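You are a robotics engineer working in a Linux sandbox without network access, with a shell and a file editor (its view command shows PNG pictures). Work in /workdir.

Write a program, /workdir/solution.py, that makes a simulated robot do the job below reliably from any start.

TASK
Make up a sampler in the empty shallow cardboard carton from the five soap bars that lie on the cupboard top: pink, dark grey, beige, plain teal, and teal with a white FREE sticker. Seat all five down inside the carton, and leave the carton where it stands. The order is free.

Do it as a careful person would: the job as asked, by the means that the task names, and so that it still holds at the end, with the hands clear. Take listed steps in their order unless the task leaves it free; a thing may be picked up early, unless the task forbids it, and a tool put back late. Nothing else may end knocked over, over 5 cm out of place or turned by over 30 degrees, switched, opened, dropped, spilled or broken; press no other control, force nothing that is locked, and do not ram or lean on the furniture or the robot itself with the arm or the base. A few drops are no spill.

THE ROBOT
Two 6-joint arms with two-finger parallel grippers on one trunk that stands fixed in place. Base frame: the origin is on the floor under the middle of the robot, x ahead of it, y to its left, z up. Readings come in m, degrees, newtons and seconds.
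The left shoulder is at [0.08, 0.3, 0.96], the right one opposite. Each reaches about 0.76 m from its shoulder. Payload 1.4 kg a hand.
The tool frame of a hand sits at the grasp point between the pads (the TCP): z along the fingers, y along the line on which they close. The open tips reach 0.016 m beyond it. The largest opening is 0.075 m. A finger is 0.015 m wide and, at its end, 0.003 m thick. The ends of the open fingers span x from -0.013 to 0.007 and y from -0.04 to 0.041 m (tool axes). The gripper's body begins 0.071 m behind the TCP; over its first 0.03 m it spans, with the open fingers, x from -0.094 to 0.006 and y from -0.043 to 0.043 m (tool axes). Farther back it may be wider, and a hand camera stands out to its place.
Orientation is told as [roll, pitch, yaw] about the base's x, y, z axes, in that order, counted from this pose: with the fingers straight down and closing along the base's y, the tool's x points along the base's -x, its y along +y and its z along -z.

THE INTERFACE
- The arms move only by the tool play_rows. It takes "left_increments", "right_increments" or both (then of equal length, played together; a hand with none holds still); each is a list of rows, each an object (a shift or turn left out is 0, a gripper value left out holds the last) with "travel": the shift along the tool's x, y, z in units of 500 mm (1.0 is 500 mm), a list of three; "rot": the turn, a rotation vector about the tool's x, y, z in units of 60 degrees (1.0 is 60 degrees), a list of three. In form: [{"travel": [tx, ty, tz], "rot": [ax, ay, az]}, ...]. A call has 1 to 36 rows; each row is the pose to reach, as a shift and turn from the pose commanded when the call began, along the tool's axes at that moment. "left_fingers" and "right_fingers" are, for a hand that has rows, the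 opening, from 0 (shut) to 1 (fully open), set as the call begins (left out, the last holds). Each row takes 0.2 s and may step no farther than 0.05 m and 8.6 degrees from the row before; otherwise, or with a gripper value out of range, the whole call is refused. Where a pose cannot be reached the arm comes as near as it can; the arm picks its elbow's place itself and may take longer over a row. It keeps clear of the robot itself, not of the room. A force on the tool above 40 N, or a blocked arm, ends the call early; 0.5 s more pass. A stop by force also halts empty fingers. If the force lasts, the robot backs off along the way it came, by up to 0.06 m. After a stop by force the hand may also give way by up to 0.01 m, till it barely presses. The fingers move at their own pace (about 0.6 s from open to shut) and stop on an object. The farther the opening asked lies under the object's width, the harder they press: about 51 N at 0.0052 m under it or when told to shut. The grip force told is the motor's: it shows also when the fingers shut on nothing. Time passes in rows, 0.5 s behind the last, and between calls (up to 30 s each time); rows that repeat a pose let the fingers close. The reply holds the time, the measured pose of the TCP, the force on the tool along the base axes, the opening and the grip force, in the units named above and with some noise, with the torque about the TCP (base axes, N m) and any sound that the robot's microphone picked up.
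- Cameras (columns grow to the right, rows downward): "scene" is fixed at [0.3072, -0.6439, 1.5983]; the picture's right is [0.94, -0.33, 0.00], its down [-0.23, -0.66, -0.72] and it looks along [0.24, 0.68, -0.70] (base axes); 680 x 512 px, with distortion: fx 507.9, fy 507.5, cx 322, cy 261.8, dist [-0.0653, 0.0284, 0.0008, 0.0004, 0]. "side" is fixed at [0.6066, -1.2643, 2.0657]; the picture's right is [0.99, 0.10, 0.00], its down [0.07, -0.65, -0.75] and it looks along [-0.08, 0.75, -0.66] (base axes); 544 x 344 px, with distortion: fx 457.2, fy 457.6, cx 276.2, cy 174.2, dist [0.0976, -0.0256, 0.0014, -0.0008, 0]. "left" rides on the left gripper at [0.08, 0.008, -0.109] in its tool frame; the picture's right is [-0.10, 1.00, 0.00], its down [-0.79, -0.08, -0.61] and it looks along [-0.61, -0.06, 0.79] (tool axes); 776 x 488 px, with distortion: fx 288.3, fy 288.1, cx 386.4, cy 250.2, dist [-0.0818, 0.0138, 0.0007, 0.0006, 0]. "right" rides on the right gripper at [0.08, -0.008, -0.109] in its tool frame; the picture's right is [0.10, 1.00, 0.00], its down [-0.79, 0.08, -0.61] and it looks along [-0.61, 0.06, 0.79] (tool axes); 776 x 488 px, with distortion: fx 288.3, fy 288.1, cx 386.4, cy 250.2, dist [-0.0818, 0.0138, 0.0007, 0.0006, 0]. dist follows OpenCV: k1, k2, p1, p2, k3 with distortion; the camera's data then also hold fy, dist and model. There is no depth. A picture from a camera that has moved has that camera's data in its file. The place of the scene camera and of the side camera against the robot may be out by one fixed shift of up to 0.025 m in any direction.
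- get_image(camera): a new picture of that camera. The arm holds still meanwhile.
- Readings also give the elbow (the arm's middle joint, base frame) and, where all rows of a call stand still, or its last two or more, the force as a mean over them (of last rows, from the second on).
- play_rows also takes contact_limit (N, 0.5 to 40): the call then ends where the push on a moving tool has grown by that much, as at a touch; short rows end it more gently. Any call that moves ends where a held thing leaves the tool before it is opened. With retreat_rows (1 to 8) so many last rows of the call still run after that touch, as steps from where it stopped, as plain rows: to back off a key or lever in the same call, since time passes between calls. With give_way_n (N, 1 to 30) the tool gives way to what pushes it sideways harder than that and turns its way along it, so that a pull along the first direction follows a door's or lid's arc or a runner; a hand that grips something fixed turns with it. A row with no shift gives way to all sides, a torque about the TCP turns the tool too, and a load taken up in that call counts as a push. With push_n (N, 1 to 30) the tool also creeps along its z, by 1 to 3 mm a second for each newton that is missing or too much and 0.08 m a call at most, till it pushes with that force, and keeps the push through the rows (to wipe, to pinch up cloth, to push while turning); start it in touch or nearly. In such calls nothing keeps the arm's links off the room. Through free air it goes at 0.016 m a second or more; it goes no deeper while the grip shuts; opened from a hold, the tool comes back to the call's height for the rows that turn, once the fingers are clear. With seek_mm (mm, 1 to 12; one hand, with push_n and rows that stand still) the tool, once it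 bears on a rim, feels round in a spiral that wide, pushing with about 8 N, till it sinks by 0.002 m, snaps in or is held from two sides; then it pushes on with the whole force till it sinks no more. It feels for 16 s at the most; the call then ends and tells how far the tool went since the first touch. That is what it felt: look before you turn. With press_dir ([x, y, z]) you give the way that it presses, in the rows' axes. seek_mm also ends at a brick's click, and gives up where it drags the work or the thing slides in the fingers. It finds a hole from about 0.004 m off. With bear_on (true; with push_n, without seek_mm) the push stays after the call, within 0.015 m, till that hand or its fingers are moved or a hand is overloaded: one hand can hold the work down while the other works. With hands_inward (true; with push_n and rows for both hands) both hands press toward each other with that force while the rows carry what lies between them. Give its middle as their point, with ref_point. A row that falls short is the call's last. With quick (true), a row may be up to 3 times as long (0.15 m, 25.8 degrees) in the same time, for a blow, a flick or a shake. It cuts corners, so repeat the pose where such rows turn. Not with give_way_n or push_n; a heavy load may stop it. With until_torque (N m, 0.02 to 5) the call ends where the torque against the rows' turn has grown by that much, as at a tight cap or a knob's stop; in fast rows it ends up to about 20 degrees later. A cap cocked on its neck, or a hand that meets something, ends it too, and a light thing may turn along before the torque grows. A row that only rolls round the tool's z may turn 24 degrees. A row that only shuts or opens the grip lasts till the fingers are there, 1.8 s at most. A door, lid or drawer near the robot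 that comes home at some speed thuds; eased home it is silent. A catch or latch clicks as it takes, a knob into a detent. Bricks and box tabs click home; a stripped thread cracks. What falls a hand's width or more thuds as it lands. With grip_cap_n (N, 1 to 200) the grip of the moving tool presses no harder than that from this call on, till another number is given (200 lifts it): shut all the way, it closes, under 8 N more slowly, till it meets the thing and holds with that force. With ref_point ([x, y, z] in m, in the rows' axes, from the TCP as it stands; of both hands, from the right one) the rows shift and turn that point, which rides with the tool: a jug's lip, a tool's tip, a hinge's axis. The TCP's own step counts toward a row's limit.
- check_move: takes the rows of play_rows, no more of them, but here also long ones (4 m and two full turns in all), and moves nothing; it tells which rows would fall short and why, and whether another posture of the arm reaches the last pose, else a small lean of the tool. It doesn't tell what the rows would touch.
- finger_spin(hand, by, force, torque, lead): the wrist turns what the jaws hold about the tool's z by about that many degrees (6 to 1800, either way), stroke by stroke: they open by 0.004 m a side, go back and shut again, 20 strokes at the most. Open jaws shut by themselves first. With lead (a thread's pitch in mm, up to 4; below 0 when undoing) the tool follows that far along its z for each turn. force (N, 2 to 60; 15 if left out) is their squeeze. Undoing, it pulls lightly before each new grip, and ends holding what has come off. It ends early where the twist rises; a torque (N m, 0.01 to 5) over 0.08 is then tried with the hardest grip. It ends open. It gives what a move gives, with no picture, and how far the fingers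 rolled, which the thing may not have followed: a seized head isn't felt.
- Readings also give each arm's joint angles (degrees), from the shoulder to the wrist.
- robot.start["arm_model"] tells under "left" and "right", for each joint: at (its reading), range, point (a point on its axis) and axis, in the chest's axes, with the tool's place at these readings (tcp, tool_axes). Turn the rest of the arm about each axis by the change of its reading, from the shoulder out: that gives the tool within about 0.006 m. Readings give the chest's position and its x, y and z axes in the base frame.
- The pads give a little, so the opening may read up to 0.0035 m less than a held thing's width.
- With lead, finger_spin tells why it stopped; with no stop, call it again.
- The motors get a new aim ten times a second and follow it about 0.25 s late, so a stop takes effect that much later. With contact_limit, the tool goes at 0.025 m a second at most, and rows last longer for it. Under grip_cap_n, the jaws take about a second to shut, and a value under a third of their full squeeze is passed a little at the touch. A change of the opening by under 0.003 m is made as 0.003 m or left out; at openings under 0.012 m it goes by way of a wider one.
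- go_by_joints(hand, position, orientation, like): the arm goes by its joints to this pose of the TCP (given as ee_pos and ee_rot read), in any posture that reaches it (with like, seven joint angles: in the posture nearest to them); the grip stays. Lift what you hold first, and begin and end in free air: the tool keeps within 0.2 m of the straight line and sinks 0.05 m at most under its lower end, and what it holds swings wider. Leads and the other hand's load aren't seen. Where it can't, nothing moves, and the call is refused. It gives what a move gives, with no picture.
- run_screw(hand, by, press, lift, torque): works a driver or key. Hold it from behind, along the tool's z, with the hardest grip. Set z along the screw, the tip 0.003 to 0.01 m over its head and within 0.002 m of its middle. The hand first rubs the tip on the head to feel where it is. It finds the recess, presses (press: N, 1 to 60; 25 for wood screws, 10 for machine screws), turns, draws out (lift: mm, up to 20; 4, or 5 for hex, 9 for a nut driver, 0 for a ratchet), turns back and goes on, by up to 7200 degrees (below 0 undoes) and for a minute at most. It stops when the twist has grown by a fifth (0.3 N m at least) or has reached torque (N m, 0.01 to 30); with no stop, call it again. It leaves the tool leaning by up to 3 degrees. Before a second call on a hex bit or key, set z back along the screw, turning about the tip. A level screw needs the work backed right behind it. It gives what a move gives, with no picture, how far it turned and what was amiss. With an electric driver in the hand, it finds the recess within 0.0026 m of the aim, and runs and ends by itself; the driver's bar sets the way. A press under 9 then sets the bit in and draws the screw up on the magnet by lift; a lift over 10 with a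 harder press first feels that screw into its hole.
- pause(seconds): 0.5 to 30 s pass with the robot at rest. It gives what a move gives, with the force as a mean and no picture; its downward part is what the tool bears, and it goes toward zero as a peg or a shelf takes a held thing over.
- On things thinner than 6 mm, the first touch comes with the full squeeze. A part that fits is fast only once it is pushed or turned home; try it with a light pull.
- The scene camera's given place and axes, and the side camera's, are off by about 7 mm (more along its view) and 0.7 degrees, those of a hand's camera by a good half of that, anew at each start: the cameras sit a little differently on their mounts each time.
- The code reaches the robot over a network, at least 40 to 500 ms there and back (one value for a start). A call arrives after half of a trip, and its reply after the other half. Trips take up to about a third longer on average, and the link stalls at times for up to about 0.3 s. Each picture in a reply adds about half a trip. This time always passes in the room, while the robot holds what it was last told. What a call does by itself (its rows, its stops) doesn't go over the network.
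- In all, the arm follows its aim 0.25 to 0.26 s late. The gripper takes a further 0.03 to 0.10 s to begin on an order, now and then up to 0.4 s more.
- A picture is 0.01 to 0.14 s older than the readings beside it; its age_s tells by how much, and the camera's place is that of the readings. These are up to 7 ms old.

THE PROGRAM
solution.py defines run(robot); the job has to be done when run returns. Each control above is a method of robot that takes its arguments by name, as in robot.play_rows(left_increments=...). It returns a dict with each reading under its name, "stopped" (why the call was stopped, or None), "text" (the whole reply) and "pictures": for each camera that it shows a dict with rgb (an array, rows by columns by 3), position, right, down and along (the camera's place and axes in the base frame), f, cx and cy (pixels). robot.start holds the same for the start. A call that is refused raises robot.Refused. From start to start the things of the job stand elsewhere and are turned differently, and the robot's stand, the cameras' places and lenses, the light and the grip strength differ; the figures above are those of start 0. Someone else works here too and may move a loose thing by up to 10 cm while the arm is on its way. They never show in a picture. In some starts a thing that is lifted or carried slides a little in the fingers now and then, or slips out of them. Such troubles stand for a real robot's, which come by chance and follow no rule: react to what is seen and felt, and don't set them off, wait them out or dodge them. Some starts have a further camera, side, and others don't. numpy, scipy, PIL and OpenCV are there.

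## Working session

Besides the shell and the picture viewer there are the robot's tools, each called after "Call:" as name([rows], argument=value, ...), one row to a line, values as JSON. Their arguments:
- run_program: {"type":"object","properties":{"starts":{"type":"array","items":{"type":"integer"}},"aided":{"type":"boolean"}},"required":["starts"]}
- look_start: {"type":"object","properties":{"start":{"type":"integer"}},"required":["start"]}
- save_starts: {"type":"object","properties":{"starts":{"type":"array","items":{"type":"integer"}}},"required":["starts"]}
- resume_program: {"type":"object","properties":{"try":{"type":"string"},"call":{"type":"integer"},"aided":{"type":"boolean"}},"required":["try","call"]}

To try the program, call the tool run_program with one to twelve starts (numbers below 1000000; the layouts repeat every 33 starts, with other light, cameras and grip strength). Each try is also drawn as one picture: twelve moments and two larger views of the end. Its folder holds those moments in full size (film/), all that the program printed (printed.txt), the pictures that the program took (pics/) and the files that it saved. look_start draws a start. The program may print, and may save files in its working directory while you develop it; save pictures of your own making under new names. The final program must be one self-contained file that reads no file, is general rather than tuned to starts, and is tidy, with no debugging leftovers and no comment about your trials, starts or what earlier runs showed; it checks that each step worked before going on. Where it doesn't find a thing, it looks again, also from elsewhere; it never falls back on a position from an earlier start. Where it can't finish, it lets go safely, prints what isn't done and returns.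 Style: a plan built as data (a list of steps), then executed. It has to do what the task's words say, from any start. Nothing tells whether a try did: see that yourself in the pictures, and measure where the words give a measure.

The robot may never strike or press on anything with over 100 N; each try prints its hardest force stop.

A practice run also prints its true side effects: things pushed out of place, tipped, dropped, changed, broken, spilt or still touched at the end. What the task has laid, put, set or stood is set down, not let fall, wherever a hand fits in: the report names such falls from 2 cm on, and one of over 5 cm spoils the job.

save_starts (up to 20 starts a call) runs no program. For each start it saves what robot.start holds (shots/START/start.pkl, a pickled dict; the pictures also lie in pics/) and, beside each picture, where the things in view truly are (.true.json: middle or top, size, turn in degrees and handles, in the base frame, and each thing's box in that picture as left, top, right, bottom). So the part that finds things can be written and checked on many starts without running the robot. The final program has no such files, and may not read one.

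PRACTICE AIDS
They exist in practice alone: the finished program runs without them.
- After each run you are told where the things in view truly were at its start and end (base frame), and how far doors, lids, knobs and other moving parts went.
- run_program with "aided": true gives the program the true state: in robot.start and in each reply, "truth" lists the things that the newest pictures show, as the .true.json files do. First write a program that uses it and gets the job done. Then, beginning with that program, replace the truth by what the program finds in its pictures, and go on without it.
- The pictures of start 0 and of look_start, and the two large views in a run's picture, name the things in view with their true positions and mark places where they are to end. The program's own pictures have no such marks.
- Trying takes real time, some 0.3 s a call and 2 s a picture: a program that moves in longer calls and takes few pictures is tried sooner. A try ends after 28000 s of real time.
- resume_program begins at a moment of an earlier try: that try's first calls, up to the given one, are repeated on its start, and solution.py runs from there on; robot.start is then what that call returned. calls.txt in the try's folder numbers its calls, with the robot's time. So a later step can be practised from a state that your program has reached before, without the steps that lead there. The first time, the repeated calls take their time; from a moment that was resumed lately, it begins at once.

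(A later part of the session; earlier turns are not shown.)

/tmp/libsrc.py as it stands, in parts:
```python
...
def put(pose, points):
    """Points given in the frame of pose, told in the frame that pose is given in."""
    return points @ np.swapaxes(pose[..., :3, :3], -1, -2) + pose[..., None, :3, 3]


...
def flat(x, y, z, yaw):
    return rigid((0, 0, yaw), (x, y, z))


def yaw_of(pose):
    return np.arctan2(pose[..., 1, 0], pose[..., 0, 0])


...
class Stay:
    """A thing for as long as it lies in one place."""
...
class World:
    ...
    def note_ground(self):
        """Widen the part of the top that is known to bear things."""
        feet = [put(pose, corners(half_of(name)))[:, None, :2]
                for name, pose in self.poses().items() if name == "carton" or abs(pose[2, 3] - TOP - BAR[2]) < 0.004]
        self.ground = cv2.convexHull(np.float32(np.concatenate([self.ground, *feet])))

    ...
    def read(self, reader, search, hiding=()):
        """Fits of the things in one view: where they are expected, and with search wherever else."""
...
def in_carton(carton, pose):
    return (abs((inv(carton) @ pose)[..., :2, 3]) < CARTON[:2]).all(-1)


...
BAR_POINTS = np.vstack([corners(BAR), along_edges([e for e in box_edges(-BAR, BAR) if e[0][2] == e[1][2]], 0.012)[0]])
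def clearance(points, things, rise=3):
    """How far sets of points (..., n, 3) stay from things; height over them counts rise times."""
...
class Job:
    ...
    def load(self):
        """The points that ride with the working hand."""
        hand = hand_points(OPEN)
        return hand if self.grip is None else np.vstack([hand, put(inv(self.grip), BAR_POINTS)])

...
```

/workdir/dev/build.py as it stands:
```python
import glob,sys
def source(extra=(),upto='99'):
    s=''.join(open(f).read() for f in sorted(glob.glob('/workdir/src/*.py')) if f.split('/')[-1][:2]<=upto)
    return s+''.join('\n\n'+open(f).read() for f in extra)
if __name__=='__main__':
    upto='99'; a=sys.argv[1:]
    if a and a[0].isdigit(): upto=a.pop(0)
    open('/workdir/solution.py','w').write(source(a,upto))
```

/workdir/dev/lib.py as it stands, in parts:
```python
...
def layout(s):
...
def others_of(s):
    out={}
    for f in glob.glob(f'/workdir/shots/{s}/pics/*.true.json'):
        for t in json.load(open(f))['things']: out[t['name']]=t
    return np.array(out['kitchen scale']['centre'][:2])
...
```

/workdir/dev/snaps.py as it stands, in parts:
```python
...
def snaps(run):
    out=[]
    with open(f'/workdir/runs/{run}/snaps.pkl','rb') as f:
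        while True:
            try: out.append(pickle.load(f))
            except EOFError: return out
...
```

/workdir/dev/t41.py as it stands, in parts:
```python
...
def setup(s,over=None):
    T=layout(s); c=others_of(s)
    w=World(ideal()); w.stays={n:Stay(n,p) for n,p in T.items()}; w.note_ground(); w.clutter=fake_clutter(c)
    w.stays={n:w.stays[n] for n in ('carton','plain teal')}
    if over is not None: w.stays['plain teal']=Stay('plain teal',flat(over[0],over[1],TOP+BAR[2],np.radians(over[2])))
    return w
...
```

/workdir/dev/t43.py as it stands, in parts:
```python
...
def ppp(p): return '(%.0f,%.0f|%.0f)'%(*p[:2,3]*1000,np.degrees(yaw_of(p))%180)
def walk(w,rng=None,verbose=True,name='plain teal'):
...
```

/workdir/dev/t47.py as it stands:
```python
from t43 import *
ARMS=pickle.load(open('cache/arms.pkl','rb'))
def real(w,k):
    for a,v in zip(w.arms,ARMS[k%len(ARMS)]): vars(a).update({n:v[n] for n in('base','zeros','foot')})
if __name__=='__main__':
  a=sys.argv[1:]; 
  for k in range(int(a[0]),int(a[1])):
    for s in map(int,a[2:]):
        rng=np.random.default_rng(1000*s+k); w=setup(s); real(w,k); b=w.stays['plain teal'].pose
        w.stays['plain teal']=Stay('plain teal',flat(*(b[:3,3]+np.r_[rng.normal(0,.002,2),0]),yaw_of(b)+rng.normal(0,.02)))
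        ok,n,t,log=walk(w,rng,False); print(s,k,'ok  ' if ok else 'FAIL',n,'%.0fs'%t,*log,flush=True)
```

```bash
cd /workdir/dev && cat > t48.py <<'E'
from lib import *
import re
for d in sorted(glob.glob('/workdir/runs/03[0-4]*')):
    s=int(d.split('start')[1]); h=open(d+'/snaps.pkl','rb'); S=[]
    try:
        while True: S.append(pickle.load(h))
    except EOFError: pass
    steps=[(int(m[1]),m[2]) for m in re.finditer(r'STEP #(\d+) t=\d+ \w:(\w+)',open(d+'/log.txt').read())]
    T0=layout(s%33); init=[p[:2,3] for n,p in T0.items() if n!='carton']; seen=[]
    for x in S:
        if x['kind']=='truth' and x['truth'] and x['call']<steps[0][0]+12:
            for t in x['truth']:
                if 'bar' in t['name'] and t['centre'][2]<.872:
                    c=np.array(t['centre'][:2])
                    if min(np.linalg.norm(c-q) for q in init+seen)>.008:
                        seen.append(c); n=min((n for n in T0 if n!='carton'),key=lambda n:np.linalg.norm(T0[n][:2,3]-c))
                        print(s,s%33,'call',x['call'],'first step',steps[0],n,(T0[n][:2,3]*1000).round(),round(np.degrees(yaw_of(T0[n]))),'->',(c*1000).round(),t['yaw'])
E
python3 t48.py; grep -c . /dev/null; grep -hE 'has moved|keeps moving|not where' ../runs/03[0-4]*/log.txt | cut -c1-100 | sort | uniq -c | head -30
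```

```text
70 4 call 31 first step (28, 'pin') pink [482. 171.] 71 -> [568. 122.] 67.0
119 20 call 32 first step (28, 'bei') pink [447. 303.] -36 -> [530. 270.] -32.0
140 8 call 31 first step (28, 'sti') stickered teal [ 508. -250.] 72 -> [ 577. -284.] 72.0
0
      1   TROUBLE #129 Outdated the beige bar has moved w 0.0750
      1   TROUBLE #208 Outdated the beige bar has moved w 0.0000
      1   TROUBLE #212 Outdated the beige bar has moved w 0.0747
      1   TROUBLE #82 Outdated the pink bar has moved w 0.0746
```

```bash
cd /workdir/dev && cat > t48.py <<'E'
from lib import *
import re
for d in sorted(glob.glob('/workdir/runs/02[0-9]*')+glob.glob('/workdir/runs/03[0-4]*')):
    s=int(d.split('start')[1]); S=[]
    try:
        h=open(d+'/snaps.pkl','rb')
        while True: S.append(pickle.load(h))
    except (EOFError,FileNotFoundError): pass
    if not S: continue
    steps=[(int(m[1]),m[2],m[3]) for m in re.finditer(r'STEP #(\d+) t=\d+ (\w):(\w+)',open(d+'/log.txt').read())]
    T0=layout(s%33); init=[p[:2,3] for n,p in T0.items() if n!='carton']; seen=[]
    closes=[x['call'] for x in S if x['kind']=='rows' and any(x['args'].get(k)==0 for k in('left_fingers','right_fingers'))]
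    for x in S:
        if x['kind']=='truth' and x['truth']:
            for t in x['truth']:
                if 'bar' in t['name'] and t['centre'][2]<.872:
                    c=np.array(t['centre'][:2])
                    if min(np.linalg.norm(c-q) for q in init+seen)>.008:
                        seen.append(c); st=[k for k in steps if k[0]<=x['call']]
                        if st and any(st[-1][0]<=k<=x['call'] for k in closes): continue
                        n=min((n for n in T0 if n!='carton'),key=lambda n:np.linalg.norm(T0[n][:2,3]-c))
                        print(s,s%33,'call',x['call'],'step',len(st),st[-1:],n,(T0[n][:2,3]*1000).round(),round(np.degrees(yaw_of(T0[n]))),'->',(c*1000).round(),t['yaw'])
E
python3 t48.py
```

```text
18 18 call 44 step 0 [] stickered teal [ 463. -242.] -115 -> [ 504. -188.] -177.0
40 7 call 45 step 0 [] beige [441. 267.] -129 -> [553. 174.] 132.0
12 12 call 71 step 2 [(69, 'c', 'sti')] stickered teal [ 457. -184.] -172 -> [ 505. -165.] -172.0
13 13 call 222 step 7 [(222, 'c', 'pla')] plain teal [724. 204.] -81 -> [675. 188.] -41.0
14 14 call 171 step 6 [(171, 'c', 'pla')] plain teal [665. 165.] 84 -> [624. 185.] 105.0
15 15 call 157 step 6 [(153, 'c', 'dar')] dark grey [ 464. -358.] -19 -> [ 520. -328.] -11.0
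15 15 call 238 step 9 [(238, 'c', 'pla')] plain teal [671. 220.] -139 -> [644. 256.] -157.0
18 18 call 124 step 4 [(116, 'c', 'pla')] plain teal [673. 111.] -48 -> [671.  46.] -52.0
19 19 call 237 step 7 [(237, 'c', 'dar')] dark grey [ 562. -381.] -100 -> [ 516. -390.] -67.0
19 19 call 290 step 9 [(290, 's', 'sti')] plain teal [683. 185.] -129 -> [679. 270.] -128.0
19 19 call 310 step 10 [(310, 'c', 'sti')] stickered teal [ 399. -286.] -4 -> [ 453. -296.] -10.0
19 19 call 362 step 12 [(362, 'c', 'pla')] plain teal [683. 185.] -129 -> [620. 216.] -143.0
12 12 call 47 step 0 [] pink [439. 201.] 162 -> [419. 201.] 160.0
12 12 call 63 step 0 [] dark grey [ 546. -308.] 100 -> [ 521. -323.] 80.0
12 12 call 97 step 0 [] plain teal [630. 202.] -50 -> [613. 244.] -45.0
12 12 call 113 step 0 [] stickered teal [ 457. -184.] -172 -> [ 475. -192.] -173.0
12 12 call 129 step 0 [] pink [439. 201.] 162 -> [446. 197.] 162.0
12 12 call 147 step 0 [] dark grey [ 546. -308.] 100 -> [ 547. -338.] 93.0
14 14 call 32 step 1 [(28, 'c', 'pin')] pink [536. 222.] 71 -> [477. 235.] 73.0
14 14 call 192 step 6 [(192, 'c', 'sti')] beige [557. 343.] 179 -> [585. 279.] -140.0
14 14 call 287 step 9 [(287, 'c', 'pla')] plain teal [665. 165.] 84 -> [630. 182.] 109.0
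35 2 call 225 step 7 [(225, 's', 'pla')] plain teal [672. 140.] 59 -> [613. 180.] 38.0
35 2 call 246 step 8 [(246, 'c', 'pla')] plain teal [672. 140.] 59 -> [601. 168.] 43.0
35 2 call 298 step 10 [(298, 'c', 'sti')] stickered teal [ 389. -237.] 166 -> [ 360. -220.] -178.0
41 8 call 96 step 3 [(96, 'c', 'bei')] stickered teal [ 508. -250.] 72 -> [ 549. -236.] 0.0
38 5 call 170 step 5 [(162, 'c', 'bei')] beige [522. 295.] -82 -> [560. 350.] -14.0
38 5 call 222 step 7 [(222, 'c', 'pla')] plain teal [688. 297.] 87 -> [626. 291.] 122.0
38 5 call 366 step 11 [(366, 'c', 'dar')] dark grey [ 518. -272.] -63 -> [ 534. -281.] -60.0
40 7 call 32 step 1 [(28, 'c', 'pin')] beige [441. 267.] -129 -> [518. 243.] -131.0
40 7 call 139 step 5 [(139, 'c', 'pla')] dark grey [ 453. -273.] -23 -> [ 529. -169.] -141.0
43 10 call 142 step 4 [(142, 'c', 'dar')] dark grey [ 428. -273.] -101 -> [ 475. -201.] -180.0
43 10 call 297 step 8 [(292, 'c', 'sti')] stickered teal [ 460. -106.] -6 -> [ 478. -126.] -1.0
34 1 call 137 step 4 [(137, 'c', 'pla')] plain teal [681. 368.] -26 -> [662. 317.] -20.0
34 1 call 302 step 9 [(302, 'c', 'sti')] dark grey [ 549. -297.] 13 -> [ 544. -242.] -1.0
38 5 call 140 step 4 [(140, 's', 'sti')] beige [522. 295.] -82 -> [560. 281.] -22.0
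38 5 call 281 step 10 [(281, 'c', 'pla')] plain teal [688. 297.] 87 -> [626. 292.] 122.0
38 5 call 387 step 12 [(387, 'c', 'pla')] plain teal [688. 297.] 87 -> [678. 320.] 160.0
43 10 call 143 step 4 [(143, 'c', 'dar')] dark grey [ 428. -273.] -101 -> [ 474. -201.] -180.0
43 10 call 274 step 8 [(274, 'c', 'pla')] stickered teal [ 460. -106.] -6 -> [ 442. -118.] 140.0
21 21 call 115 step 0 [] beige [542. 230.] -5 -> [544. 221.] -5.0
21 21 call 214 step 0 [] beige [542. 230.] -5 -> [546. 204.] -7.0
21 21 call 237 step 9 [(237, 'c', 'sti')] stickered teal [ 544. -186.] 20 -> [ 541. -162.] -40.0
22 22 call 174 step 6 [(174, 's', 'pla')] plain teal [790. 230.] 20 -> [781. 246.] -4.0
22 22 call 198 step 7 [(198, 's', 'pla')] plain teal [790. 230.] 20 -> [779. 190.] 25.0
22 22 call 219 step 8 [(219, 's', 'pla')] plain teal [790. 230.] 20 -> [752. 206.] -1.0
22 22 call 239 step 9 [(239, 's', 'pla')] plain teal [790. 230.] 20 -> [742. 182.] -3.0
22 22 call 260 step 10 [(260, 's', 'pla')] plain teal [790. 230.] 20 -> [740. 195.] -12.0
22 22 call 282 step 11 [(282, 'c', 'pla')] plain teal [790. 230.] 20 -> [729. 178.] -14.0
55 22 call 162 step 5 [(159, 'c', 'pin')] pink [485.  91.] 108 -> [491. 158.] 105.0
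55 22 call 219 step 8 [(219, 's', 'pla')] plain teal [790. 230.] 20 -> [760. 252.] -12.0
55 22 call 244 step 9 [(244, 'c', 'pla')] plain teal [790. 230.] 20 -> [713. 191.] -11.0
66 0 call 361 step 14 [(361, 'c', 'dar')] dark grey [ 494. -327.] -94 -> [ 482. -156.] 121.0
66 0 call 425 step 16 [(425, 'c', 'sti')] dark grey [ 494. -327.] -94 -> [ 514. -199.] -38.0
66 0 call 477 step 18 [(477, 's', 'sti')] plain teal [726. 278.] -88 -> [668. 264.] -54.0
68 2 call 172 step 6 [(172, 's', 'pla')] plain teal [672. 140.] 59 -> [619. 181.] 34.0
68 2 call 192 step 7 [(192, 'c', 'pla')] plain teal [672. 140.] 59 -> [606. 199.] 32.0
69 3 call 208 step 8 [(208, 'c', 'dar')] pink [529. 178.] -31 -> [479. 118.] -160.0
69 3 call 303 step 11 [(303, 'c', 'pla')] plain teal [660. 196.] -78 -> [601. 203.] -78.0
70 4 call 31 step 1 [(28, 'c', 'pin')] pink [482. 171.] 71 -> [568. 122.] 67.0
70 4 call 213 step 9 [(213, 'c', 'pin')] pink [482. 171.] 71 -> [484. 157.] 69.0
70 4 call 266 step 11 [(266, 'c', 'bei')] beige [608. 279.] 90 -> [567. 267.] 119.0
70 4 call 293 step 12 [(293, 'c', 'bei')] pink [482. 171.] 71 -> [509. 203.] -120.0
70 4 call 351 step 14 [(351, 'c', 'pla')] plain teal [710. 127.] -86 -> [631. 116.] -66.0
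71 5 call 62 step 2 [(54, 'c', 'pin')] beige [522. 295.] -82 -> [583. 290.] -82.0
71 5 call 94 step 4 [(94, 'c', 'dar')] stickered teal [ 530. -150.] 0 -> [ 502. -121.] -39.0
71 5 call 225 step 8 [(225, 'c', 'pin')] beige [522. 295.] -82 -> [494. 287.] -99.0
71 5 call 278 step 10 [(278, 'c', 'pla')] plain teal [688. 297.] 87 -> [626. 291.] 121.0
77 11 call 217 step 7 [(217, 'c', 'pla')] plain teal [740. 231.] 25 -> [737. 261.] 7.0
81 15 call 256 step 10 [(256, 'c', 'pla')] plain teal [671. 220.] -139 -> [652. 253.] -160.0
82 16 call 236 step 10 [(231, 'c', 'pla')] plain teal [685. 270.] 137 -> [618. 324.] 137.0
82 16 call 293 step 12 [(293, 'c', 'dar')] dark grey [ 654. -289.] 32 -> [ 608. -239.] 60.0
82 16 call 321 step 13 [(321, 'c', 'dar')] stickered teal [ 505. -267.] -105 -> [ 536. -155.] -39.0
83 17 call 282 step 11 [(282, 'c', 'pin')] beige [529. 180.] 4 -> [539. 162.] 40.0
83 17 call 348 step 13 [(348, 'c', 'bei')] pink [491. 311.] 29 -> [479. 243.] 61.0
83 17 call 414 step 15 [(414, 'c', 'pla')] beige [529. 180.] 4 -> [537. 120.] -161.0
85 19 call 166 step 6 [(166, 'c', 'pla')] plain teal [683. 185.] -129 -> [661. 209.] -158.0
85 19 call 215 step 8 [(215, 'c', 'sti')] stickered teal [ 399. -286.] -4 -> [ 458. -292.] -6.0
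90 24 call 182 step 6 [(182, 's', 'pla')] plain teal [731. 118.] 47 -> [702. 183.] 45.0
90 24 call 206 step 7 [(206, 'c', 'pla')] plain teal [731. 118.] 47 -> [684. 207.] 23.0
107 8 call 160 step 6 [(160, 'c', 'pla')] plain teal [657.  70.] 124 -> [655.  80.] 128.0
108 9 call 220 step 7 [(220, 'c', 'pla')] plain teal [689. 240.] -67 -> [661. 218.] -37.0
112 13 call 172 step 6 [(172, 'c', 'pla')] plain teal [724. 204.] -81 -> [653. 185.] -55.0
113 14 call 216 step 7 [(216, 'c', 'pla')] plain teal [665. 165.] 84 -> [634. 183.] 110.0
119 20 call 32 step 1 [(28, 'c', 'bei')] pink [447. 303.] -36 -> [530. 270.] -32.0
119 20 call 256 step 8 [(256, 'c', 'pla')] plain teal [652. 203.] 105 -> [622. 187.] 134.0
122 23 call 138 step 5 [(138, 'c', 'pla')] plain teal [666. 209.] -76 -> [638. 191.] -47.0
99 0 call 347 step 15 [(347, 'c', 'dar')] dark grey [ 494. -327.] -94 -> [ 481. -200.] -39.0
99 0 call 416 step 17 [(416, 'c', 'sti')] dark grey [ 494. -327.] -94 -> [ 512. -200.] -39.0
99 0 call 509 step 20 [(509, 's', 'sti')] plain teal [726. 278.] -88 -> [671. 263.] -55.0
132 0 call 266 step 13 [(266, 'c', 'dar')] dark grey [ 494. -327.] -94 -> [ 481. -163.] -39.0
132 0 call 301 step 14 [(297, 'c', 'sti')] stickered teal [ 606. -298.] 69 -> [ 596. -214.] 67.0
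132 0 call 330 step 15 [(330, 'c', 'sti')] dark grey [ 494. -327.] -94 -> [ 508. -202.] -39.0
132 0 call 385 step 17 [(385, 'c', 'pla')] plain teal [726. 278.] -88 -> [668. 267.] -60.0
135 3 call 247 step 10 [(247, 'c', 'pla')] plain teal [660. 196.] -78 -> [635. 260.] -56.0
136 4 call 145 step 6 [(139, 'c', 'dar')] dark grey [ 653. -360.] 3 -> [ 618. -419.] 3.0
136 4 call 208 step 9 [(208, 'c', 'dar')] dark grey [ 653. -360.] 3 -> [ 637. -347.] -33.0
136 4 call 258 step 11 [(258, 'c', 'bei')] beige [608. 279.] 90 -> [562. 265.] 119.0
136 4 call 285 step 12 [(285, 'c', 'bei')] pink [482. 171.] 71 -> [509. 202.] -120.0
136 4 call 341 step 14 [(341, 'c', 'pla')] plain teal [710. 127.] -86 -> [635. 116.] -67.0
140 8 call 31 step 1 [(28, 'c', 'sti')] stickered teal [ 508. -250.] 72 -> [ 577. -284.] 72.0
140 8 call 164 step 6 [(164, 'c', 'pla')] plain teal [657.  70.] 124 -> [654.  80.] 129.0
146 14 call 205 step 7 [(205, 'c', 'pla')] plain teal [665. 165.] 84 -> [635. 180.] 109.0
149 17 call 287 step 12 [(287, 'c', 'pin')] beige [529. 180.] 4 -> [540. 163.] 40.0
149 17 call 347 step 14 [(347, 'c', 'bei')] pink [491. 311.] 29 -> [480. 244.] 61.0
165 0 call 277 step 11 [(277, 'c', 'sti')] dark grey [ 494. -327.] -94 -> [ 514. -200.] -38.0
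165 0 call 333 step 13 [(333, 's', 'pla')] plain teal [726. 278.] -88 -> [670. 266.] -60.0
165 0 call 356 step 14 [(356, 's', 'sti')] plain teal [726. 278.] -88 -> [704. 303.] -14.0
168 3 call 128 step 5 [(128, 'c', 'dar')] pink [529. 178.] -31 -> [478. 117.] -160.0
168 3 call 245 step 9 [(245, 'c', 'pla')] plain teal [660. 196.] -78 -> [634. 256.] -56.0
169 4 call 194 step 8 [(194, 'c', 'bei')] beige [608. 279.] 90 -> [559. 264.] 122.0
169 4 call 220 step 9 [(220, 'c', 'bei')] pink [482. 171.] 71 -> [510. 204.] -120.0
169 4 call 274 step 11 [(274, 'c', 'pla')] plain teal [710. 127.] -86 -> [635. 114.] -64.0
181 16 call 247 step 10 [(247, 'c', 'dar')] dark grey [ 654. -289.] 32 -> [ 606. -218.] 30.0
182 17 call 228 step 9 [(228, 'c', 'pin')] beige [529. 180.] 4 -> [540. 163.] 41.0
182 17 call 290 step 11 [(290, 'c', 'bei')] pink [491. 311.] 29 -> [479. 243.] 60.0
186 21 call 190 step 7 [(190, 'c', 'sti')] stickered teal [ 544. -186.] 20 -> [ 541. -160.] -40.0
187 22 call 168 step 6 [(168, 's', 'pla')] plain teal [790. 230.] 20 -> [762. 251.] -7.0
187 22 call 190 step 7 [(190, 'c', 'pla')] plain teal [790. 230.] 20 -> [726. 185.] -9.0
198 0 call 261 step 11 [(261, 'c', 'dar')] dark grey [ 494. -327.] -94 -> [ 484. -200.] -39.0
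198 0 call 324 step 13 [(324, 'c', 'sti')] dark grey [ 494. -327.] -94 -> [ 513. -201.] -39.0
198 0 call 382 step 15 [(382, 's', 'pla')] plain teal [726. 278.] -88 -> [667. 266.] -61.0
198 0 call 402 step 16 [(402, 'c', 'pla')] plain teal [726. 278.] -88 -> [693. 288.] -30.0
```

```bash
cd /workdir/dev && cat > t49.py <<'E'
from t47 import *
for k in range(*map(int,sys.argv[1:])):
    s=k%33; rng=np.random.default_rng(k); w=setup(s); real(w,k); b=w.stays['plain teal'].pose; c=w.stays['carton'].pose
    while True:
        a=rng.uniform(0,2*np.pi); q=flat(*(b[:3,3]+rng.uniform(.05,.1)*np.r_[np.cos(a),np.sin(a),0]),yaw_of(b))
        if not in_carton(c,q) and clearance(put(q,BAR_POINTS),{'carton':c})>.01 and put(q,BAR_POINTS)[:,0].max()<others_of(s)[0]+.27: break
    w.stays['plain teal']=Stay('plain teal',q); w.note_ground()
    ok,n,t,log=walk(w,rng,False); print(k,'L%d'%s,'ok  ' if ok else 'FAIL',n,'%.0fs'%t,'carton',ppp(c),*log,flush=True)
E
export OMP_NUM_THREADS=1 OPENBLAS_NUM_THREADS=1; (timeout 570 python3 t49.py 0 66 > /tmp/o29.txt 2>&1 &  timeout 570 python3 t49.py 66 132 > /tmp/o31.txt 2>&1; wait); cat /tmp/o29.txt /tmp/o31.txt | wc -l; cat /tmp/o29.txt /tmp/o31.txt | awk '$3=="FAIL" || $4>=3'
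```

```text
128
4 L4 FAIL 3 95s carton (624,-63|165) (781,101|94) !1.0>(770,50|131) r12 !1.1>(779,104|97) r50 !0.9>(771,46|128) r9
31 L31 FAIL 0 43s carton (565,-44|90) (767,48|113)
37 L4 ok   3 8s carton (624,-63|165) (787,163|94) !1.0>(781,126|142) r50 1.7>(724,104|172) r50 1.5>(704,86|166) r50 pick 0.4
57 L24 FAIL 0 241s carton (550,-40|90) (701,51|47)
123 L24 FAIL 0 190s carton (550,-40|90) (709,70|47)
```

```bash
cd /workdir/dev && python3 build.py logx.py
```

```text
(no output)
```

Call:
run_program(starts=[29,31,62,64,95,97,57,74], aided=true)

```text
start 29: the program ran to its end; ended at 448 s after 230 calls; force stops 0; side effects: none; picture: runs/037_start29/film.png
truly, at the start (base frame, m): soap bar middle [0.502, 0.213, 0.87], turned -29.0 degrees; soap carton middle [0.55, 0.01, 0.891], turned -90.0 degrees; soap bar middle [0.558, -0.346, 0.87], turned -106.0 degrees; soap bar middle [0.494, 0.349, 0.87], turned -153.0 degrees; soap bar middle [0.713, 0.128, 0.87], turned 16.0 degrees; stickered soap bar middle [0.493, -0.182, 0.87], turned 9.0 degrees; right cupboard door middle [0.431, -0.424, 0.67], turned to 0.0 degrees (shut 0.0, open 108.0); left cupboard door middle [0.431, 0.124, 0.67], turned to 0.0 degrees (shut 0.0, open 108.0); kitchen scale tare button middle [0.514, -0.565, 0.879], slid to -0.0 (shut 0.0, open 0.002); kitchen scale middle [0.6, -0.51, 0.869], turned -90.0 degrees; rubber stamp middle [0.802, -0.35, 0.899], turned -90.0 degrees
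truly, at the end (base frame, m): soap bar middle [0.549, -0.073, 0.874], turned -1.0 degrees; soap carton middle [0.553, 0.01, 0.891], turned -89.0 degrees; soap bar middle [0.553, -0.066, 0.895], turned -180.0 degrees; soap bar middle [0.546, 0.092, 0.874], turned -179.0 degrees; soap bar middle [0.544, 0.041, 0.895], turned -89.0 degrees; stickered soap bar middle [0.571, 0.012, 0.874], turned 1.0 degrees; kitchen scale tare button middle [0.514, -0.565, 0.879], slid to -0.0 (shut 0.0, open 0.002); kitchen scale middle [0.6, -0.51, 0.869], turned -90.0 degrees
truly, parts that move: right cupboard door turns from 0 (shut) to 108 (open) degrees: 0 at the start, 0 to 0 on the way, 0 at the end; left cupboard door turns from 0 (shut) to 108 (open) degrees: 0 at the start, 0 to 0 on the way, 0 at the end; kitchen scale tare button slides from 0 (shut) to 2 (open) mm: -0 at the start, -0 to -0 on the way, -0 at the end
All five bars are seated in the carton.

start 31: the program ran to its end; ended at 1337 s after 508 calls; force stops 0; side effects: none; picture: runs/037_start31/film.png
truly, at the start (base frame, m): soap bar middle [0.529, 0.159, 0.87], turned -5.0 degrees; soap carton middle [0.565, -0.044, 0.891], turned 90.0 degrees; soap bar middle [0.587, -0.366, 0.87], turned 12.0 degrees; soap bar middle [0.521, 0.263, 0.87], turned -157.0 degrees; soap bar middle [0.723, 0.079, 0.87], turned 113.0 degrees; stickered soap bar middle [0.53, -0.25, 0.87], turned 0.0 degrees; right cupboard door middle [0.431, -0.474, 0.67], turned to 0.0 degrees (shut 0.0, open 108.0); left cupboard door middle [0.431, 0.074, 0.67], turned to 0.0 degrees (shut 0.0, open 108.0); kitchen scale middle [0.6, -0.56, 0.869], turned -90.0 degrees; kitchen scale tare button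 middle [0.514, -0.615, 0.879], slid to -0.0 (shut 0.0, open 0.002); rubber stamp middle [0.802, -0.4, 0.899], turned -90.0 degrees
truly, at the end (base frame, m): soap bar middle [0.573, -0.047, 0.874], turned -1.0 degrees; soap carton middle [0.565, -0.044, 0.891], turned 90.0 degrees; soap bar middle [0.574, -0.126, 0.874], turned -1.0 degrees; soap bar middle [0.565, -0.011, 0.895], turned 149.0 degrees; soap bar middle [0.719, 0.078, 0.87], turned 122.0 degrees; stickered soap bar middle [0.574, 0.042, 0.874], turned 1.0 degrees; kitchen scale tare button middle [0.514, -0.615, 0.879], slid to -0.0 (shut 0.0, open 0.002); kitchen scale middle [0.6, -0.56, 0.869], turned -90.0 degrees
truly, parts that move: right cupboard door turns from 0 (shut) to 108 (open) degrees: 0 at the start, 0 to 0 on the way, 0 at the end; left cupboard door turns from 0 (shut) to 108 (open) degrees: 0 at the start, 0 to 0 on the way, 0 at the end; kitchen scale tare button slides from 0 (shut) to 2 (open) mm: -0 at the start, -0 to -0 on the way, -0 at the end
Planning anew: the plain teal bar did not slide.
Planning anew: the plain teal bar did not slide.
Planning anew: the plain teal bar did not slide.
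Planning anew: the plain teal bar did not slide.
Planning anew: the plain teal bar did not slide.
Planning anew: the plain teal bar did not slide.
Planning anew: the plain teal bar did not slide.
Planning anew: the plain teal bar did not slide.
Planning anew: the plain teal bar did not slide.
Planning anew: the plain teal bar did not slide.
Planning anew: the plain teal bar did not slide.
Planning anew: the plain teal bar did not slide.
Planning anew: the plain teal bar did not slide.
Not seated in the carton: plain teal.

start 62: the program ran to its end; ended at 478 s after 225 calls; force stops 0; side effects: none; picture: runs/037_start62/film.png
truly, at the start (base frame, m): soap bar middle [0.502, 0.213, 0.87], turned -29.0 degrees; soap carton middle [0.55, 0.01, 0.891], turned -90.0 degrees; soap bar middle [0.558, -0.346, 0.87], turned -106.0 degrees; soap bar middle [0.494, 0.349, 0.87], turned -153.0 degrees; soap bar middle [0.713, 0.128, 0.87], turned 16.0 degrees; stickered soap bar middle [0.493, -0.182, 0.87], turned 9.0 degrees; right cupboard door middle [0.431, -0.424, 0.67], turned to 0.0 degrees (shut 0.0, open 108.0); left cupboard door middle [0.431, 0.124, 0.67], turned to 0.0 degrees (shut 0.0, open 108.0); kitchen scale tare button middle [0.514, -0.565, 0.879], slid to -0.0 (shut 0.0, open 0.002); kitchen scale middle [0.6, -0.51, 0.869], turned -90.0 degrees; rubber stamp middle [0.802, -0.35, 0.899], turned -90.0 degrees
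truly, at the end (base frame, m): soap bar middle [0.551, -0.077, 0.874], turned 0.0 degrees; soap carton middle [0.55, 0.01, 0.891], turned -90.0 degrees; soap bar middle [0.551, -0.037, 0.895], turned -180.0 degrees; soap bar middle [0.544, 0.094, 0.874], turned -180.0 degrees; soap bar middle [0.551, 0.055, 0.895], turned -15.0 degrees; stickered soap bar middle [0.565, 0.012, 0.874], turned 1.0 degrees; kitchen scale tare button middle [0.514, -0.565, 0.879], slid to -0.0 (shut 0.0, open 0.002); kitchen scale middle [0.6, -0.51, 0.869], turned -90.0 degrees
truly, parts that move: right cupboard door turns from 0 (shut) to 108 (open) degrees: 0 at the start, 0 to 0 on the way, 0 at the end; left cupboard door turns from 0 (shut) to 108 (open) degrees: 0 at the start, 0 to 0 on the way, 0 at the end; kitchen scale tare button slides from 0 (shut) to 2 (open) mm: -0 at the start, -0 to -0 on the way, -0 at the end
All five bars are seated in the carton.

start 64: the program ran to its end; ended at 1360 s after 510 calls; force stops 0; side effects: none; picture: runs/037_start64/film.png
truly, at the start (base frame, m): soap bar middle [0.529, 0.159, 0.87], turned -5.0 degrees; soap carton middle [0.565, -0.044, 0.891], turned 90.0 degrees; soap bar middle [0.587, -0.366, 0.87], turned 12.0 degrees; soap bar middle [0.521, 0.263, 0.87], turned -157.0 degrees; soap bar middle [0.723, 0.079, 0.87], turned 113.0 degrees; stickered soap bar middle [0.53, -0.25, 0.87], turned 0.0 degrees; right cupboard door middle [0.431, -0.474, 0.67], turned to 0.0 degrees (shut 0.0, open 108.0); left cupboard door middle [0.431, 0.074, 0.67], turned to 0.0 degrees (shut 0.0, open 108.0); kitchen scale middle [0.6, -0.56, 0.869], turned -90.0 degrees; rubber stamp middle [0.802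, -0.4, 0.899], turned -90.0 degrees
truly, at the end (base frame, m): soap bar middle [0.576, -0.046, 0.874], turned -1.0 degrees; soap carton middle [0.565, -0.044, 0.891], turned 90.0 degrees; soap bar middle [0.575, -0.126, 0.874], turned -1.0 degrees; soap bar middle [0.567, -0.011, 0.895], turned 150.0 degrees; soap bar middle [0.708, 0.088, 0.87], turned 129.0 degrees; stickered soap bar middle [0.576, 0.041, 0.874], turned 0.0 degrees; kitchen scale tare button middle [0.514, -0.615, 0.879], slid to -0.0 (shut 0.0, open 0.002); kitchen scale middle [0.6, -0.56, 0.869], turned -90.0 degrees
truly, parts that move: right cupboard door turns from 0 (shut) to 108 (open) degrees: 0 at the start, 0 to 0 on the way, 0 at the end; left cupboard door turns from 0 (shut) to 108 (open) degrees: 0 at the start, 0 to 0 on the way, 0 at the end; kitchen scale tare button slides from 0 (shut) to 2 (open) mm: -0 at the start, -0 to -0 on the way, -0 at the end
Planning anew: the plain teal bar did not slide.
Planning anew: the plain teal bar did not slide.
Planning anew: the plain teal bar did not slide.
Planning anew: the plain teal bar did not slide.
Planning anew: the plain teal bar did not slide.
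Planning anew: the plain teal bar did not slide.
Planning anew: the plain teal bar did not slide.
Planning anew: the plain teal bar did not slide.
Planning anew: the plain teal bar did not slide.
Planning anew: the plain teal bar did not slide.
Planning anew: the plain teal bar did not slide.
Planning anew: the plain teal bar did not slide.
Planning anew: the plain teal bar did not slide.
Not seated in the carton: plain teal.

start 95: the program ran to its end; ended at 569 s after 269 calls; force stops 0; side effects: none; picture: runs/037_start95/film.png
truly, at the start (base frame, m): soap bar middle [0.502, 0.213, 0.87], turned -29.0 degrees; soap carton middle [0.55, 0.01, 0.891], turned -90.0 degrees; soap bar middle [0.558, -0.346, 0.87], turned -106.0 degrees; soap bar middle [0.494, 0.349, 0.87], turned -153.0 degrees; soap bar middle [0.713, 0.128, 0.87], turned 16.0 degrees; stickered soap bar middle [0.493, -0.182, 0.87], turned 9.0 degrees; right cupboard door middle [0.431, -0.424, 0.67], turned to 0.0 degrees (shut 0.0, open 108.0); left cupboard door middle [0.431, 0.124, 0.67], turned to 0.0 degrees (shut 0.0, open 108.0); kitchen scale tare button middle [0.514, -0.565, 0.879], slid to -0.0 (shut 0.0, open 0.002); kitchen scale middle [0.6, -0.51, 0.869], turned -90.0 degrees; rubber stamp middle [0.802, -0.35, 0.899], turned -90.0 degrees
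truly, at the end (base frame, m): soap bar middle [0.551, -0.076, 0.874], turned 0.0 degrees; soap carton middle [0.55, 0.01, 0.891], turned -90.0 degrees; soap bar middle [0.549, -0.037, 0.895], turned 180.0 degrees; soap bar middle [0.557, 0.092, 0.874], turned 179.0 degrees; soap bar middle [0.54, 0.069, 0.895], turned -90.0 degrees; stickered soap bar middle [0.558, 0.01, 0.874], turned 0.0 degrees; kitchen scale tare button middle [0.514, -0.565, 0.879], slid to -0.0 (shut 0.0, open 0.002); kitchen scale middle [0.6, -0.51, 0.869], turned -90.0 degrees
truly, parts that move: right cupboard door turns from 0 (shut) to 108 (open) degrees: 0 at the start, 0 to 0 on the way, 0 at the end; left cupboard door turns from 0 (shut) to 108 (open) degrees: 0 at the start, 0 to 0 on the way, 0 at the end; kitchen scale tare button slides from 0 (shut) to 2 (open) mm: -0 at the start, -0 to -0 on the way, -0 at the end
All five bars are seated in the carton.

start 97: the program ran to its end; ended at 476 s after 213 calls; force stops 0; side effects: none; picture: runs/037_start97/film.png
truly, at the start (base frame, m): soap bar middle [0.529, 0.159, 0.87], turned -5.0 degrees; soap carton middle [0.565, -0.044, 0.891], turned 90.0 degrees; soap bar middle [0.587, -0.366, 0.87], turned 12.0 degrees; soap bar middle [0.521, 0.263, 0.87], turned -157.0 degrees; soap bar middle [0.723, 0.079, 0.87], turned 113.0 degrees; stickered soap bar middle [0.53, -0.25, 0.87], turned 0.0 degrees; right cupboard door middle [0.431, -0.474, 0.67], turned to 0.0 degrees (shut 0.0, open 108.0); left cupboard door middle [0.431, 0.074, 0.67], turned to 0.0 degrees (shut 0.0, open 108.0); kitchen scale middle [0.6, -0.56, 0.869], turned -90.0 degrees; kitchen scale tare button middle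 [0.514, -0.615, 0.879], slid to -0.0 (shut 0.0, open 0.002); rubber stamp middle [0.802, -0.4, 0.899], turned -90.0 degrees
truly, at the end (base frame, m): soap bar middle [0.573, -0.047, 0.874], turned -1.0 degrees; soap carton middle [0.565, -0.044, 0.891], turned 90.0 degrees; soap bar middle [0.573, -0.126, 0.874], turned -1.0 degrees; soap bar middle [0.566, -0.011, 0.895], turned 149.0 degrees; soap bar middle [0.724, 0.025, 0.87], turned 122.0 degrees; stickered soap bar middle [0.564, 0.041, 0.874], turned 0.0 degrees; kitchen scale tare button middle [0.514, -0.615, 0.879], slid to -0.0 (shut 0.0, open 0.002); kitchen scale middle [0.6, -0.56, 0.869], turned -90.0 degrees
truly, parts that move: right cupboard door turns from 0 (shut) to 108 (open) degrees: 0 at the start, 0 to 0 on the way, 0 at the end; left cupboard door turns from 0 (shut) to 108 (open) degrees: 0 at the start, 0 to 0 on the way, 0 at the end; kitchen scale tare button slides from 0 (shut) to 2 (open) mm: -0 at the start, -0 to -0 on the way, -0 at the end
Not seated in the carton: plain teal.

start 57: the program ran to its end; ended at 588 s after 253 calls; force stops 0; side effects: none; picture: runs/037_start57/film.png
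truly, at the start (base frame, m): soap bar middle [0.483, 0.167, 0.87], turned -96.0 degrees; soap carton middle [0.55, -0.04, 0.891], turned -90.0 degrees; soap bar middle [0.605, -0.419, 0.87], turned 175.0 degrees; soap bar middle [0.617, 0.286, 0.87], turned -142.0 degrees; soap bar middle [0.731, 0.118, 0.87], turned 47.0 degrees; stickered soap bar middle [0.538, -0.238, 0.87], turned 23.0 degrees; right cupboard door middle [0.431, -0.474, 0.67], turned to 0.0 degrees (shut 0.0, open 108.0); left cupboard door middle [0.431, 0.074, 0.67], turned to 0.0 degrees (shut 0.0, open 108.0); kitchen scale middle [0.6, -0.56, 0.869], turned -90.0 degrees; kitchen scale tare button middle [0.514, -0.615, 0.879], slid to -0.0 (shut 0.0, open 0.002); rubber stamp middle [0.802, -0.4, 0.899], turned -90.0 degrees
truly, at the end (base frame, m): soap bar middle [0.557, -0.042, 0.874], turned 0.0 degrees; soap carton middle [0.55, -0.04, 0.891], turned -90.0 degrees; soap bar middle [0.55, -0.101, 0.895], turned -165.0 degrees; soap bar middle [0.55, 0.042, 0.874], turned 180.0 degrees; soap bar middle [0.552, 0.011, 0.895], turned -89.0 degrees; stickered soap bar middle [0.545, -0.123, 0.874], turned -1.0 degrees; kitchen scale tare button middle [0.514, -0.615, 0.879], slid to -0.0 (shut 0.0, open 0.002); kitchen scale middle [0.6, -0.56, 0.869], turned -90.0 degrees
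truly, parts that move: right cupboard door turns from 0 (shut) to 108 (open) degrees: 0 at the start, 0 to 0 on the way, 0 at the end; left cupboard door turns from 0 (shut) to 108 (open) degrees: 0 at the start, 0 to 0 on the way, 0 at the end; kitchen scale tare button slides from 0 (shut) to 2 (open) mm: -0 at the start, -0 to -0 on the way, -0 at the end
Planning anew: the left arm was stopped: stopped in row 5 (left hand): the held thing left the tool; the commanded pose is now the measured one.
All five bars are seated in the carton.

start 74: the program ran to its end; ended at 406 s after 206 calls; force stops 0; side effects: none; picture: runs/037_start74/film.png
truly, at the start (base frame, m): soap bar middle [0.497, 0.145, 0.87], turned -5.0 degrees; soap carton middle [0.5, -0.04, 0.891], turned -90.0 degrees; soap bar middle [0.459, -0.397, 0.87], turned 38.0 degrees; soap bar middle [0.446, 0.28, 0.87], turned -19.0 degrees; soap bar middle [0.657, 0.07, 0.87], turned 124.0 degrees; stickered soap bar middle [0.508, -0.25, 0.87], turned 72.0 degrees; right cupboard door middle [0.381, -0.474, 0.67], turned to 0.0 degrees (shut 0.0, open 108.0); kitchen scale middle [0.55, -0.56, 0.869], turned -90.0 degrees; left cupboard door middle [0.381, 0.074, 0.67], turned to 0.0 degrees (shut 0.0, open 108.0); rubber stamp middle [0.752, -0.4, 0.899], turned -90.0 degrees
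truly, at the end (base frame, m): soap bar middle [0.508, 0.016, 0.895], turned 1.0 degrees; soap carton middle [0.5, -0.04, 0.891], turned -90.0 degrees; soap bar middle [0.511, -0.115, 0.874], turned 0.0 degrees; soap bar middle [0.507, -0.036, 0.874], turned 0.0 degrees; soap bar middle [0.499, -0.1, 0.895], turned 150.0 degrees; stickered soap bar middle [0.509, 0.046, 0.874], turned 0.0 degrees; kitchen scale tare button middle [0.464, -0.615, 0.879], slid to -0.0 (shut 0.0, open 0.002); kitchen scale middle [0.55, -0.56, 0.869], turned -90.0 degrees; right cupboard door middle [0.381, -0.474, 0.67], turned to 0.0 degrees (shut 0.0, open 108.0)
truly, parts that move: right cupboard door turns from 0 (shut) to 108 (open) degrees: 0 at the start, 0 to 0 on the way, 0 at the end; left cupboard door turns from 0 (shut) to 108 (open) degrees: 0 at the start, 0 to 0 on the way, 0 at the end; kitchen scale tare button slides from 0 (shut) to 2 (open) mm: -0 at the start, -0 to -0 on the way, -0 at the end
All five bars are seated in the carton.
```

```bash
cd /workdir && for s in 31 97; do echo == $s; sed -n '/STEP.*s:pla/,$p' runs/037_start$s/log.txt | head -44 | cut -c1-230; done; grep -E 'STEP|done' runs/037_start64/log.txt | tail -22 | cut -c1-150;  grep -B2 -A12 'STEP.*pla' runs/037_start97/log.txt | head -40 | cut -c1-200
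```

```text
== 31
STEP #147 t=346 s:pla:L([-43,24],[17,24])>T(138,-168,11)
  look #149 c2.2 t1.3 d1.6 b1.6 wob 2.4
  look #152 c1.9 t1.3 b1.8 wob 2.4
  down #157 cost 1.4 lean 47 slack 0.38 0,-1,-2 1,1,0 -1,0,0 0,1,2 0,-1,1 F [1.2 0.3 1.9]
  up w 0.0000 -3,2,-13 0,1,-2 0,0,3 | stroke 0,-1,1 3,-2,4 1,0,4 2,0,2
  look #167 c1.5 t+ d2.0 b1.2 wob 1.6
  done False (126,-168,-19|13) carton (567,-45,890|90)
PLAN #167 16s s:pla:L([20,45],[-86,26])>T(149,-114,51)
STEP #167 t=387 s:pla:L([20,45],[-86,26])>T(149,-114,51)
  look #169 c1.5 t0.9 d1.1 b0.9 wob 1.3
  look #172 c1.4 t1.1 wob 2.1
  down #178 cost 2.3 lean 59 slack 0.11 -2,1,-10 1,-2,4 0,2,-2 1,-1,2 0,0,-3 0,0,0 F [ 2.2 -0.4 -0.8]
  up w 0.0000 -1,-1,-1 2,0,0 0,2,1 | stroke 1,0,3 1,0,5 0,2,-1 -4,0,-6 0,-1,0
  look #189 c2.0 d0.9 b0.7 t+ wob 1.5
  done False (124,-158,-19|23) carton (567,-45,890|90)
PLAN #189 20s s:pla:L([-43,24],[18,23])>T(139,-170,10)
STEP #189 t=434 s:pla:L([-43,24],[18,23])>T(139,-170,10)
  look #191 c1.6 d1.0 t1.2 b0.7 wob 1.3
  look #194 c1.7 t1.1 b1.5 wob 2.3
  down #200 cost 1.3 lean 47 slack 0.38 -2,0,-2 1,-1,4 2,0,5 0,0,-5 -1,1,-4 0,0,0 F [ 0.9 -0.1 -2.1]
  up w 0.0000 -3,2,-14 2,1,5 | stroke 0,0,6 0,-4,4 2,-1,3 0,1,-1
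  look #209 c1.4 b0.8 t+ wob 1.2
  done False (125,-170,-19|13) carton (567,-45,890|90)
PLAN #209 18s s:pla:L([21,45],[-85,26])>T(149,-117,51)
STEP #209 t=482 s:pla:L([21,45],[-85,26])>T(149,-117,51)
  look #211 c1.9 t1.2 d1.5 b1.0 wob 1.7
  look #214 c1.0 t1.0 wob 2.0
  down #219 cost 2.4 lean 59 slack 0.06 -1,0,1 -2,0,-4 1,0,3 1,-1,1 0,1,0 F [-8.2  1.9  0.8]
  up w 0.0000 0,1,0 0,-1,1 1,0,-1 | stroke 1,-1,2 1,-1,4 3,2,4 -1,-1,0 -5,0,-8 0,2,-3 0,-1,0
  look #232 c2.1 b0.7 t+ d0.7 wob 1.7
  done False (122,-152,-19|33) carton (566,-45,890|90)
PLAN #232 40s s:pla:L([-52,25],[13,26])>T(138,-159,20)
STEP #232 t=554 s:pla:L([-52,25],[13,26])>T(138,-159,20)
  look #234 c1.6 t1.5 d1.0 b0.7 wob 1.4
  look #238 c1.1 t0.8 b1.7 wob 1.4
  down #243 cost 1.9 lean 47 slack 0.37 -2,0,-4 0,0,2 2,0,5 -2,0,-5 1,0,-1 F [-0.1 -0.8 -0.1]
  up w 0.0000 0,1,-5 0,-1,4 | stroke -1,0,1 1,-1,1 0,1,0
  look #251 c2.1 d0.7 t+ b0.9 wob 1.0
  TROUBLE #251 Outdated the plain teal bar did not slide w 0.0748
PLAN #253 42s s:pla:L([-52,25],[13,26])>T(138,-158,19)
STEP #253 t=629 s:pla:L([-52,25],[13,26])>T(138,-158,19)
  look #255 c1.7 t1.0 d0.5 b0.4 wob 0.8
  look #258 c1.0 t1.1 b1.2 wob 1.4
  down #264 cost 1.9 lean 47 slack 0.48 1,0,4 1,-2,-3 0,1,-1 0,0,3 0,0,-2 1,0,-2 F [ 1.9 -1.8  0.4]
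== 97
STEP #148 t=345 s:pla:L([-43,24],[17,24])>T(139,-169,11)
  look #150 c2.3 t1.2 d1.6 b0.9 wob 2.0
  look #153 c1.1 t1.3 b1.0 wob 1.9
  down #158 cost 1.4 lean 47 slack 0.32 0,0,1 0,0,0 0,-1,0 0,1,-3 0,-1,0 F [-7.9  1.4 -1. ]
  up w 0.0000 0,0,-4 -1,1,-4 1,-1,7 | stroke 0,0,2 2,0,0 0,0,0
  look #167 c1.2 b1.3 t+ wob 1.5
  done False (73,-163,-20|25) carton (568,-44,890|90)
PLAN #167 409s s:pla:L([6,58],[-29,2])>T(75,-147,39)
STEP #167 t=777 s:pla:L([6,58],[-29,2])>T(75,-147,39)
  look #169 c0.9 t0.9 d1.0 b0.8 wob 2.1
  look #173 t2.1 wob 1.9
  down #177 cost 2.7 lean 53 slack 0.03 -1,2,-1 -1,-2,-2 0,0,2 0,0,1 F [-6.2  1.   0.8]
  up w 0.0000 -1,-1,-1 1,1,4 -1,0,-10 0,0,-4 | stroke 0,1,-4 1,0,2
  look #186 c0.5 t+ d0.6 b0.8 wob 0.6
  done False (71,-159,-19|33) carton (568,-45,890|90)
PLAN #186 423s 
SURVEY #211 48s ctb ct c ctb ctbds ctbs ctbd ctbd cd ctbd ctbd ctbd c(567,-45,890|90) t(726,24,870|123) b(568,-13,895|149) d(575,-128,874|-0) s(566,40,874|0) p(575,-48,874|-0)
PLAN #211 385s 
END #213 t=1709
  done True (34,-2,5|60) carton (568,-44,890|90)
STEP #150 t=381 s:pla:L([-43,24],[17,24])>T(139,-168,11)
  done False (128,-170,-19|10) carton (568,-44,890|90)
STEP #169 t=406 s:pla:L([23,44],[-84,31])>T(154,-117,48)
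  done False (130,-150,-19|30) carton (567,-45,890|90)
STEP #192 t=449 s:pla:L([-46,19],[15,25])>T(146,-159,17)
  done False (135,-159,-19|20) carton (567,-45,890|90)
STEP #211 t=532 s:pla:L([15,47],[-88,16])>T(152,-103,58)
  done False (131,-138,-19|43) carton (566,-45,890|90)
STEP #233 t=623 s:pla:L([-56,16],[8,28])>T(147,-142,30)
STEP #256 t=721 s:pla:L([-56,16],[8,28])>T(147,-142,29)
STEP #276 t=795 s:pla:L([-56,16],[8,28])>T(147,-142,29)
STEP #298 t=923 s:pla:L([-56,16],[8,28])>T(147,-142,29)
STEP #318 t=1059 s:pla:L([-56,16],[8,28])>T(147,-142,29)
STEP #342 t=1223 s:pla:L([-56,16],[8,28])>T(147,-142,29)
STEP #364 t=1382 s:pla:L([-56,16],[9,28])>T(147,-142,29)
STEP #385 t=1521 s:pla:L([-56,16],[17,57])>T(165,-143,17)
STEP #407 t=1657 s:pla:L([-55,17],[9,28])>T(148,-143,28)
STEP #427 t=1770 s:pla:L([-55,17],[9,28])>T(148,-144,28)
STEP #446 t=1899 s:pla:L([-55,19],[10,28])>T(149,-145,26)
STEP #467 t=2008 s:pla:L([-55,19],[10,28])>T(149,-145,26)
STEP #488 t=2125 s:pla:L([-55,19],[10,28])>T(149,-145,26)
  look #148 c1.0 b+ wob 1.7
  done True (33,-1,5|60) carton (568,-44,890|90)
STEP #148 t=345 s:pla:L([-43,24],[17,24])>T(139,-169,11)
  look #150 c2.3 t1.2 d1.6 b0.9 wob 2.0
  look #153 c1.1 t1.3 b1.0 wob 1.9
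  down #158 cost 1.4 lean 47 slack 0.32 0,0,1 0,0,0 0,-1,0 0,1,-3 0,-1,0 F [-7.9  1.4 -1. ]
  up w 0.0000 0,0,-4 -1,1,-4 1,-1,7 | stroke 0,0,2 2,0,0 0,0,0
  look #167 c1.2 b1.3 t+ wob 1.5
  done False (73,-163,-20|25) carton (568,-44,890|90)
PLAN #167 409s s:pla:L([6,58],[-29,2])>T(75,-147,39)
STEP #167 t=777 s:pla:L([6,58],[-29,2])>T(75,-147,39)
  look #169 c0.9 t0.9 d1.0 b0.8 wob 2.1
  look #173 t2.1 wob 1.9
  down #177 cost 2.7 lean 53 slack 0.03 -1,2,-1 -1,-2,-2 0,0,2 0,0,1 F [-6.2  1.   0.8]
  up w 0.0000 -1,-1,-1 1,1,4 -1,0,-10 0,0,-4 | stroke 0,1,-4 1,0,2
  look #186 c0.5 t+ d0.6 b0.8 wob 0.6
  done False (71,-159,-19|33) carton (568,-45,890|90)
PLAN #186 423s 
SURVEY #211 48s ctb ct c ctb ctbds ctbs ctbd ctbd cd ctbd ctbd ctbd c(567,-45,890|90) t(726,24,870|123) b(568,-13,895|149) d(575,-128,874|-0) s(566,40,874|0) p(575,-48,874|-0)
PLAN #211 385s 
END #213 t=1709
```

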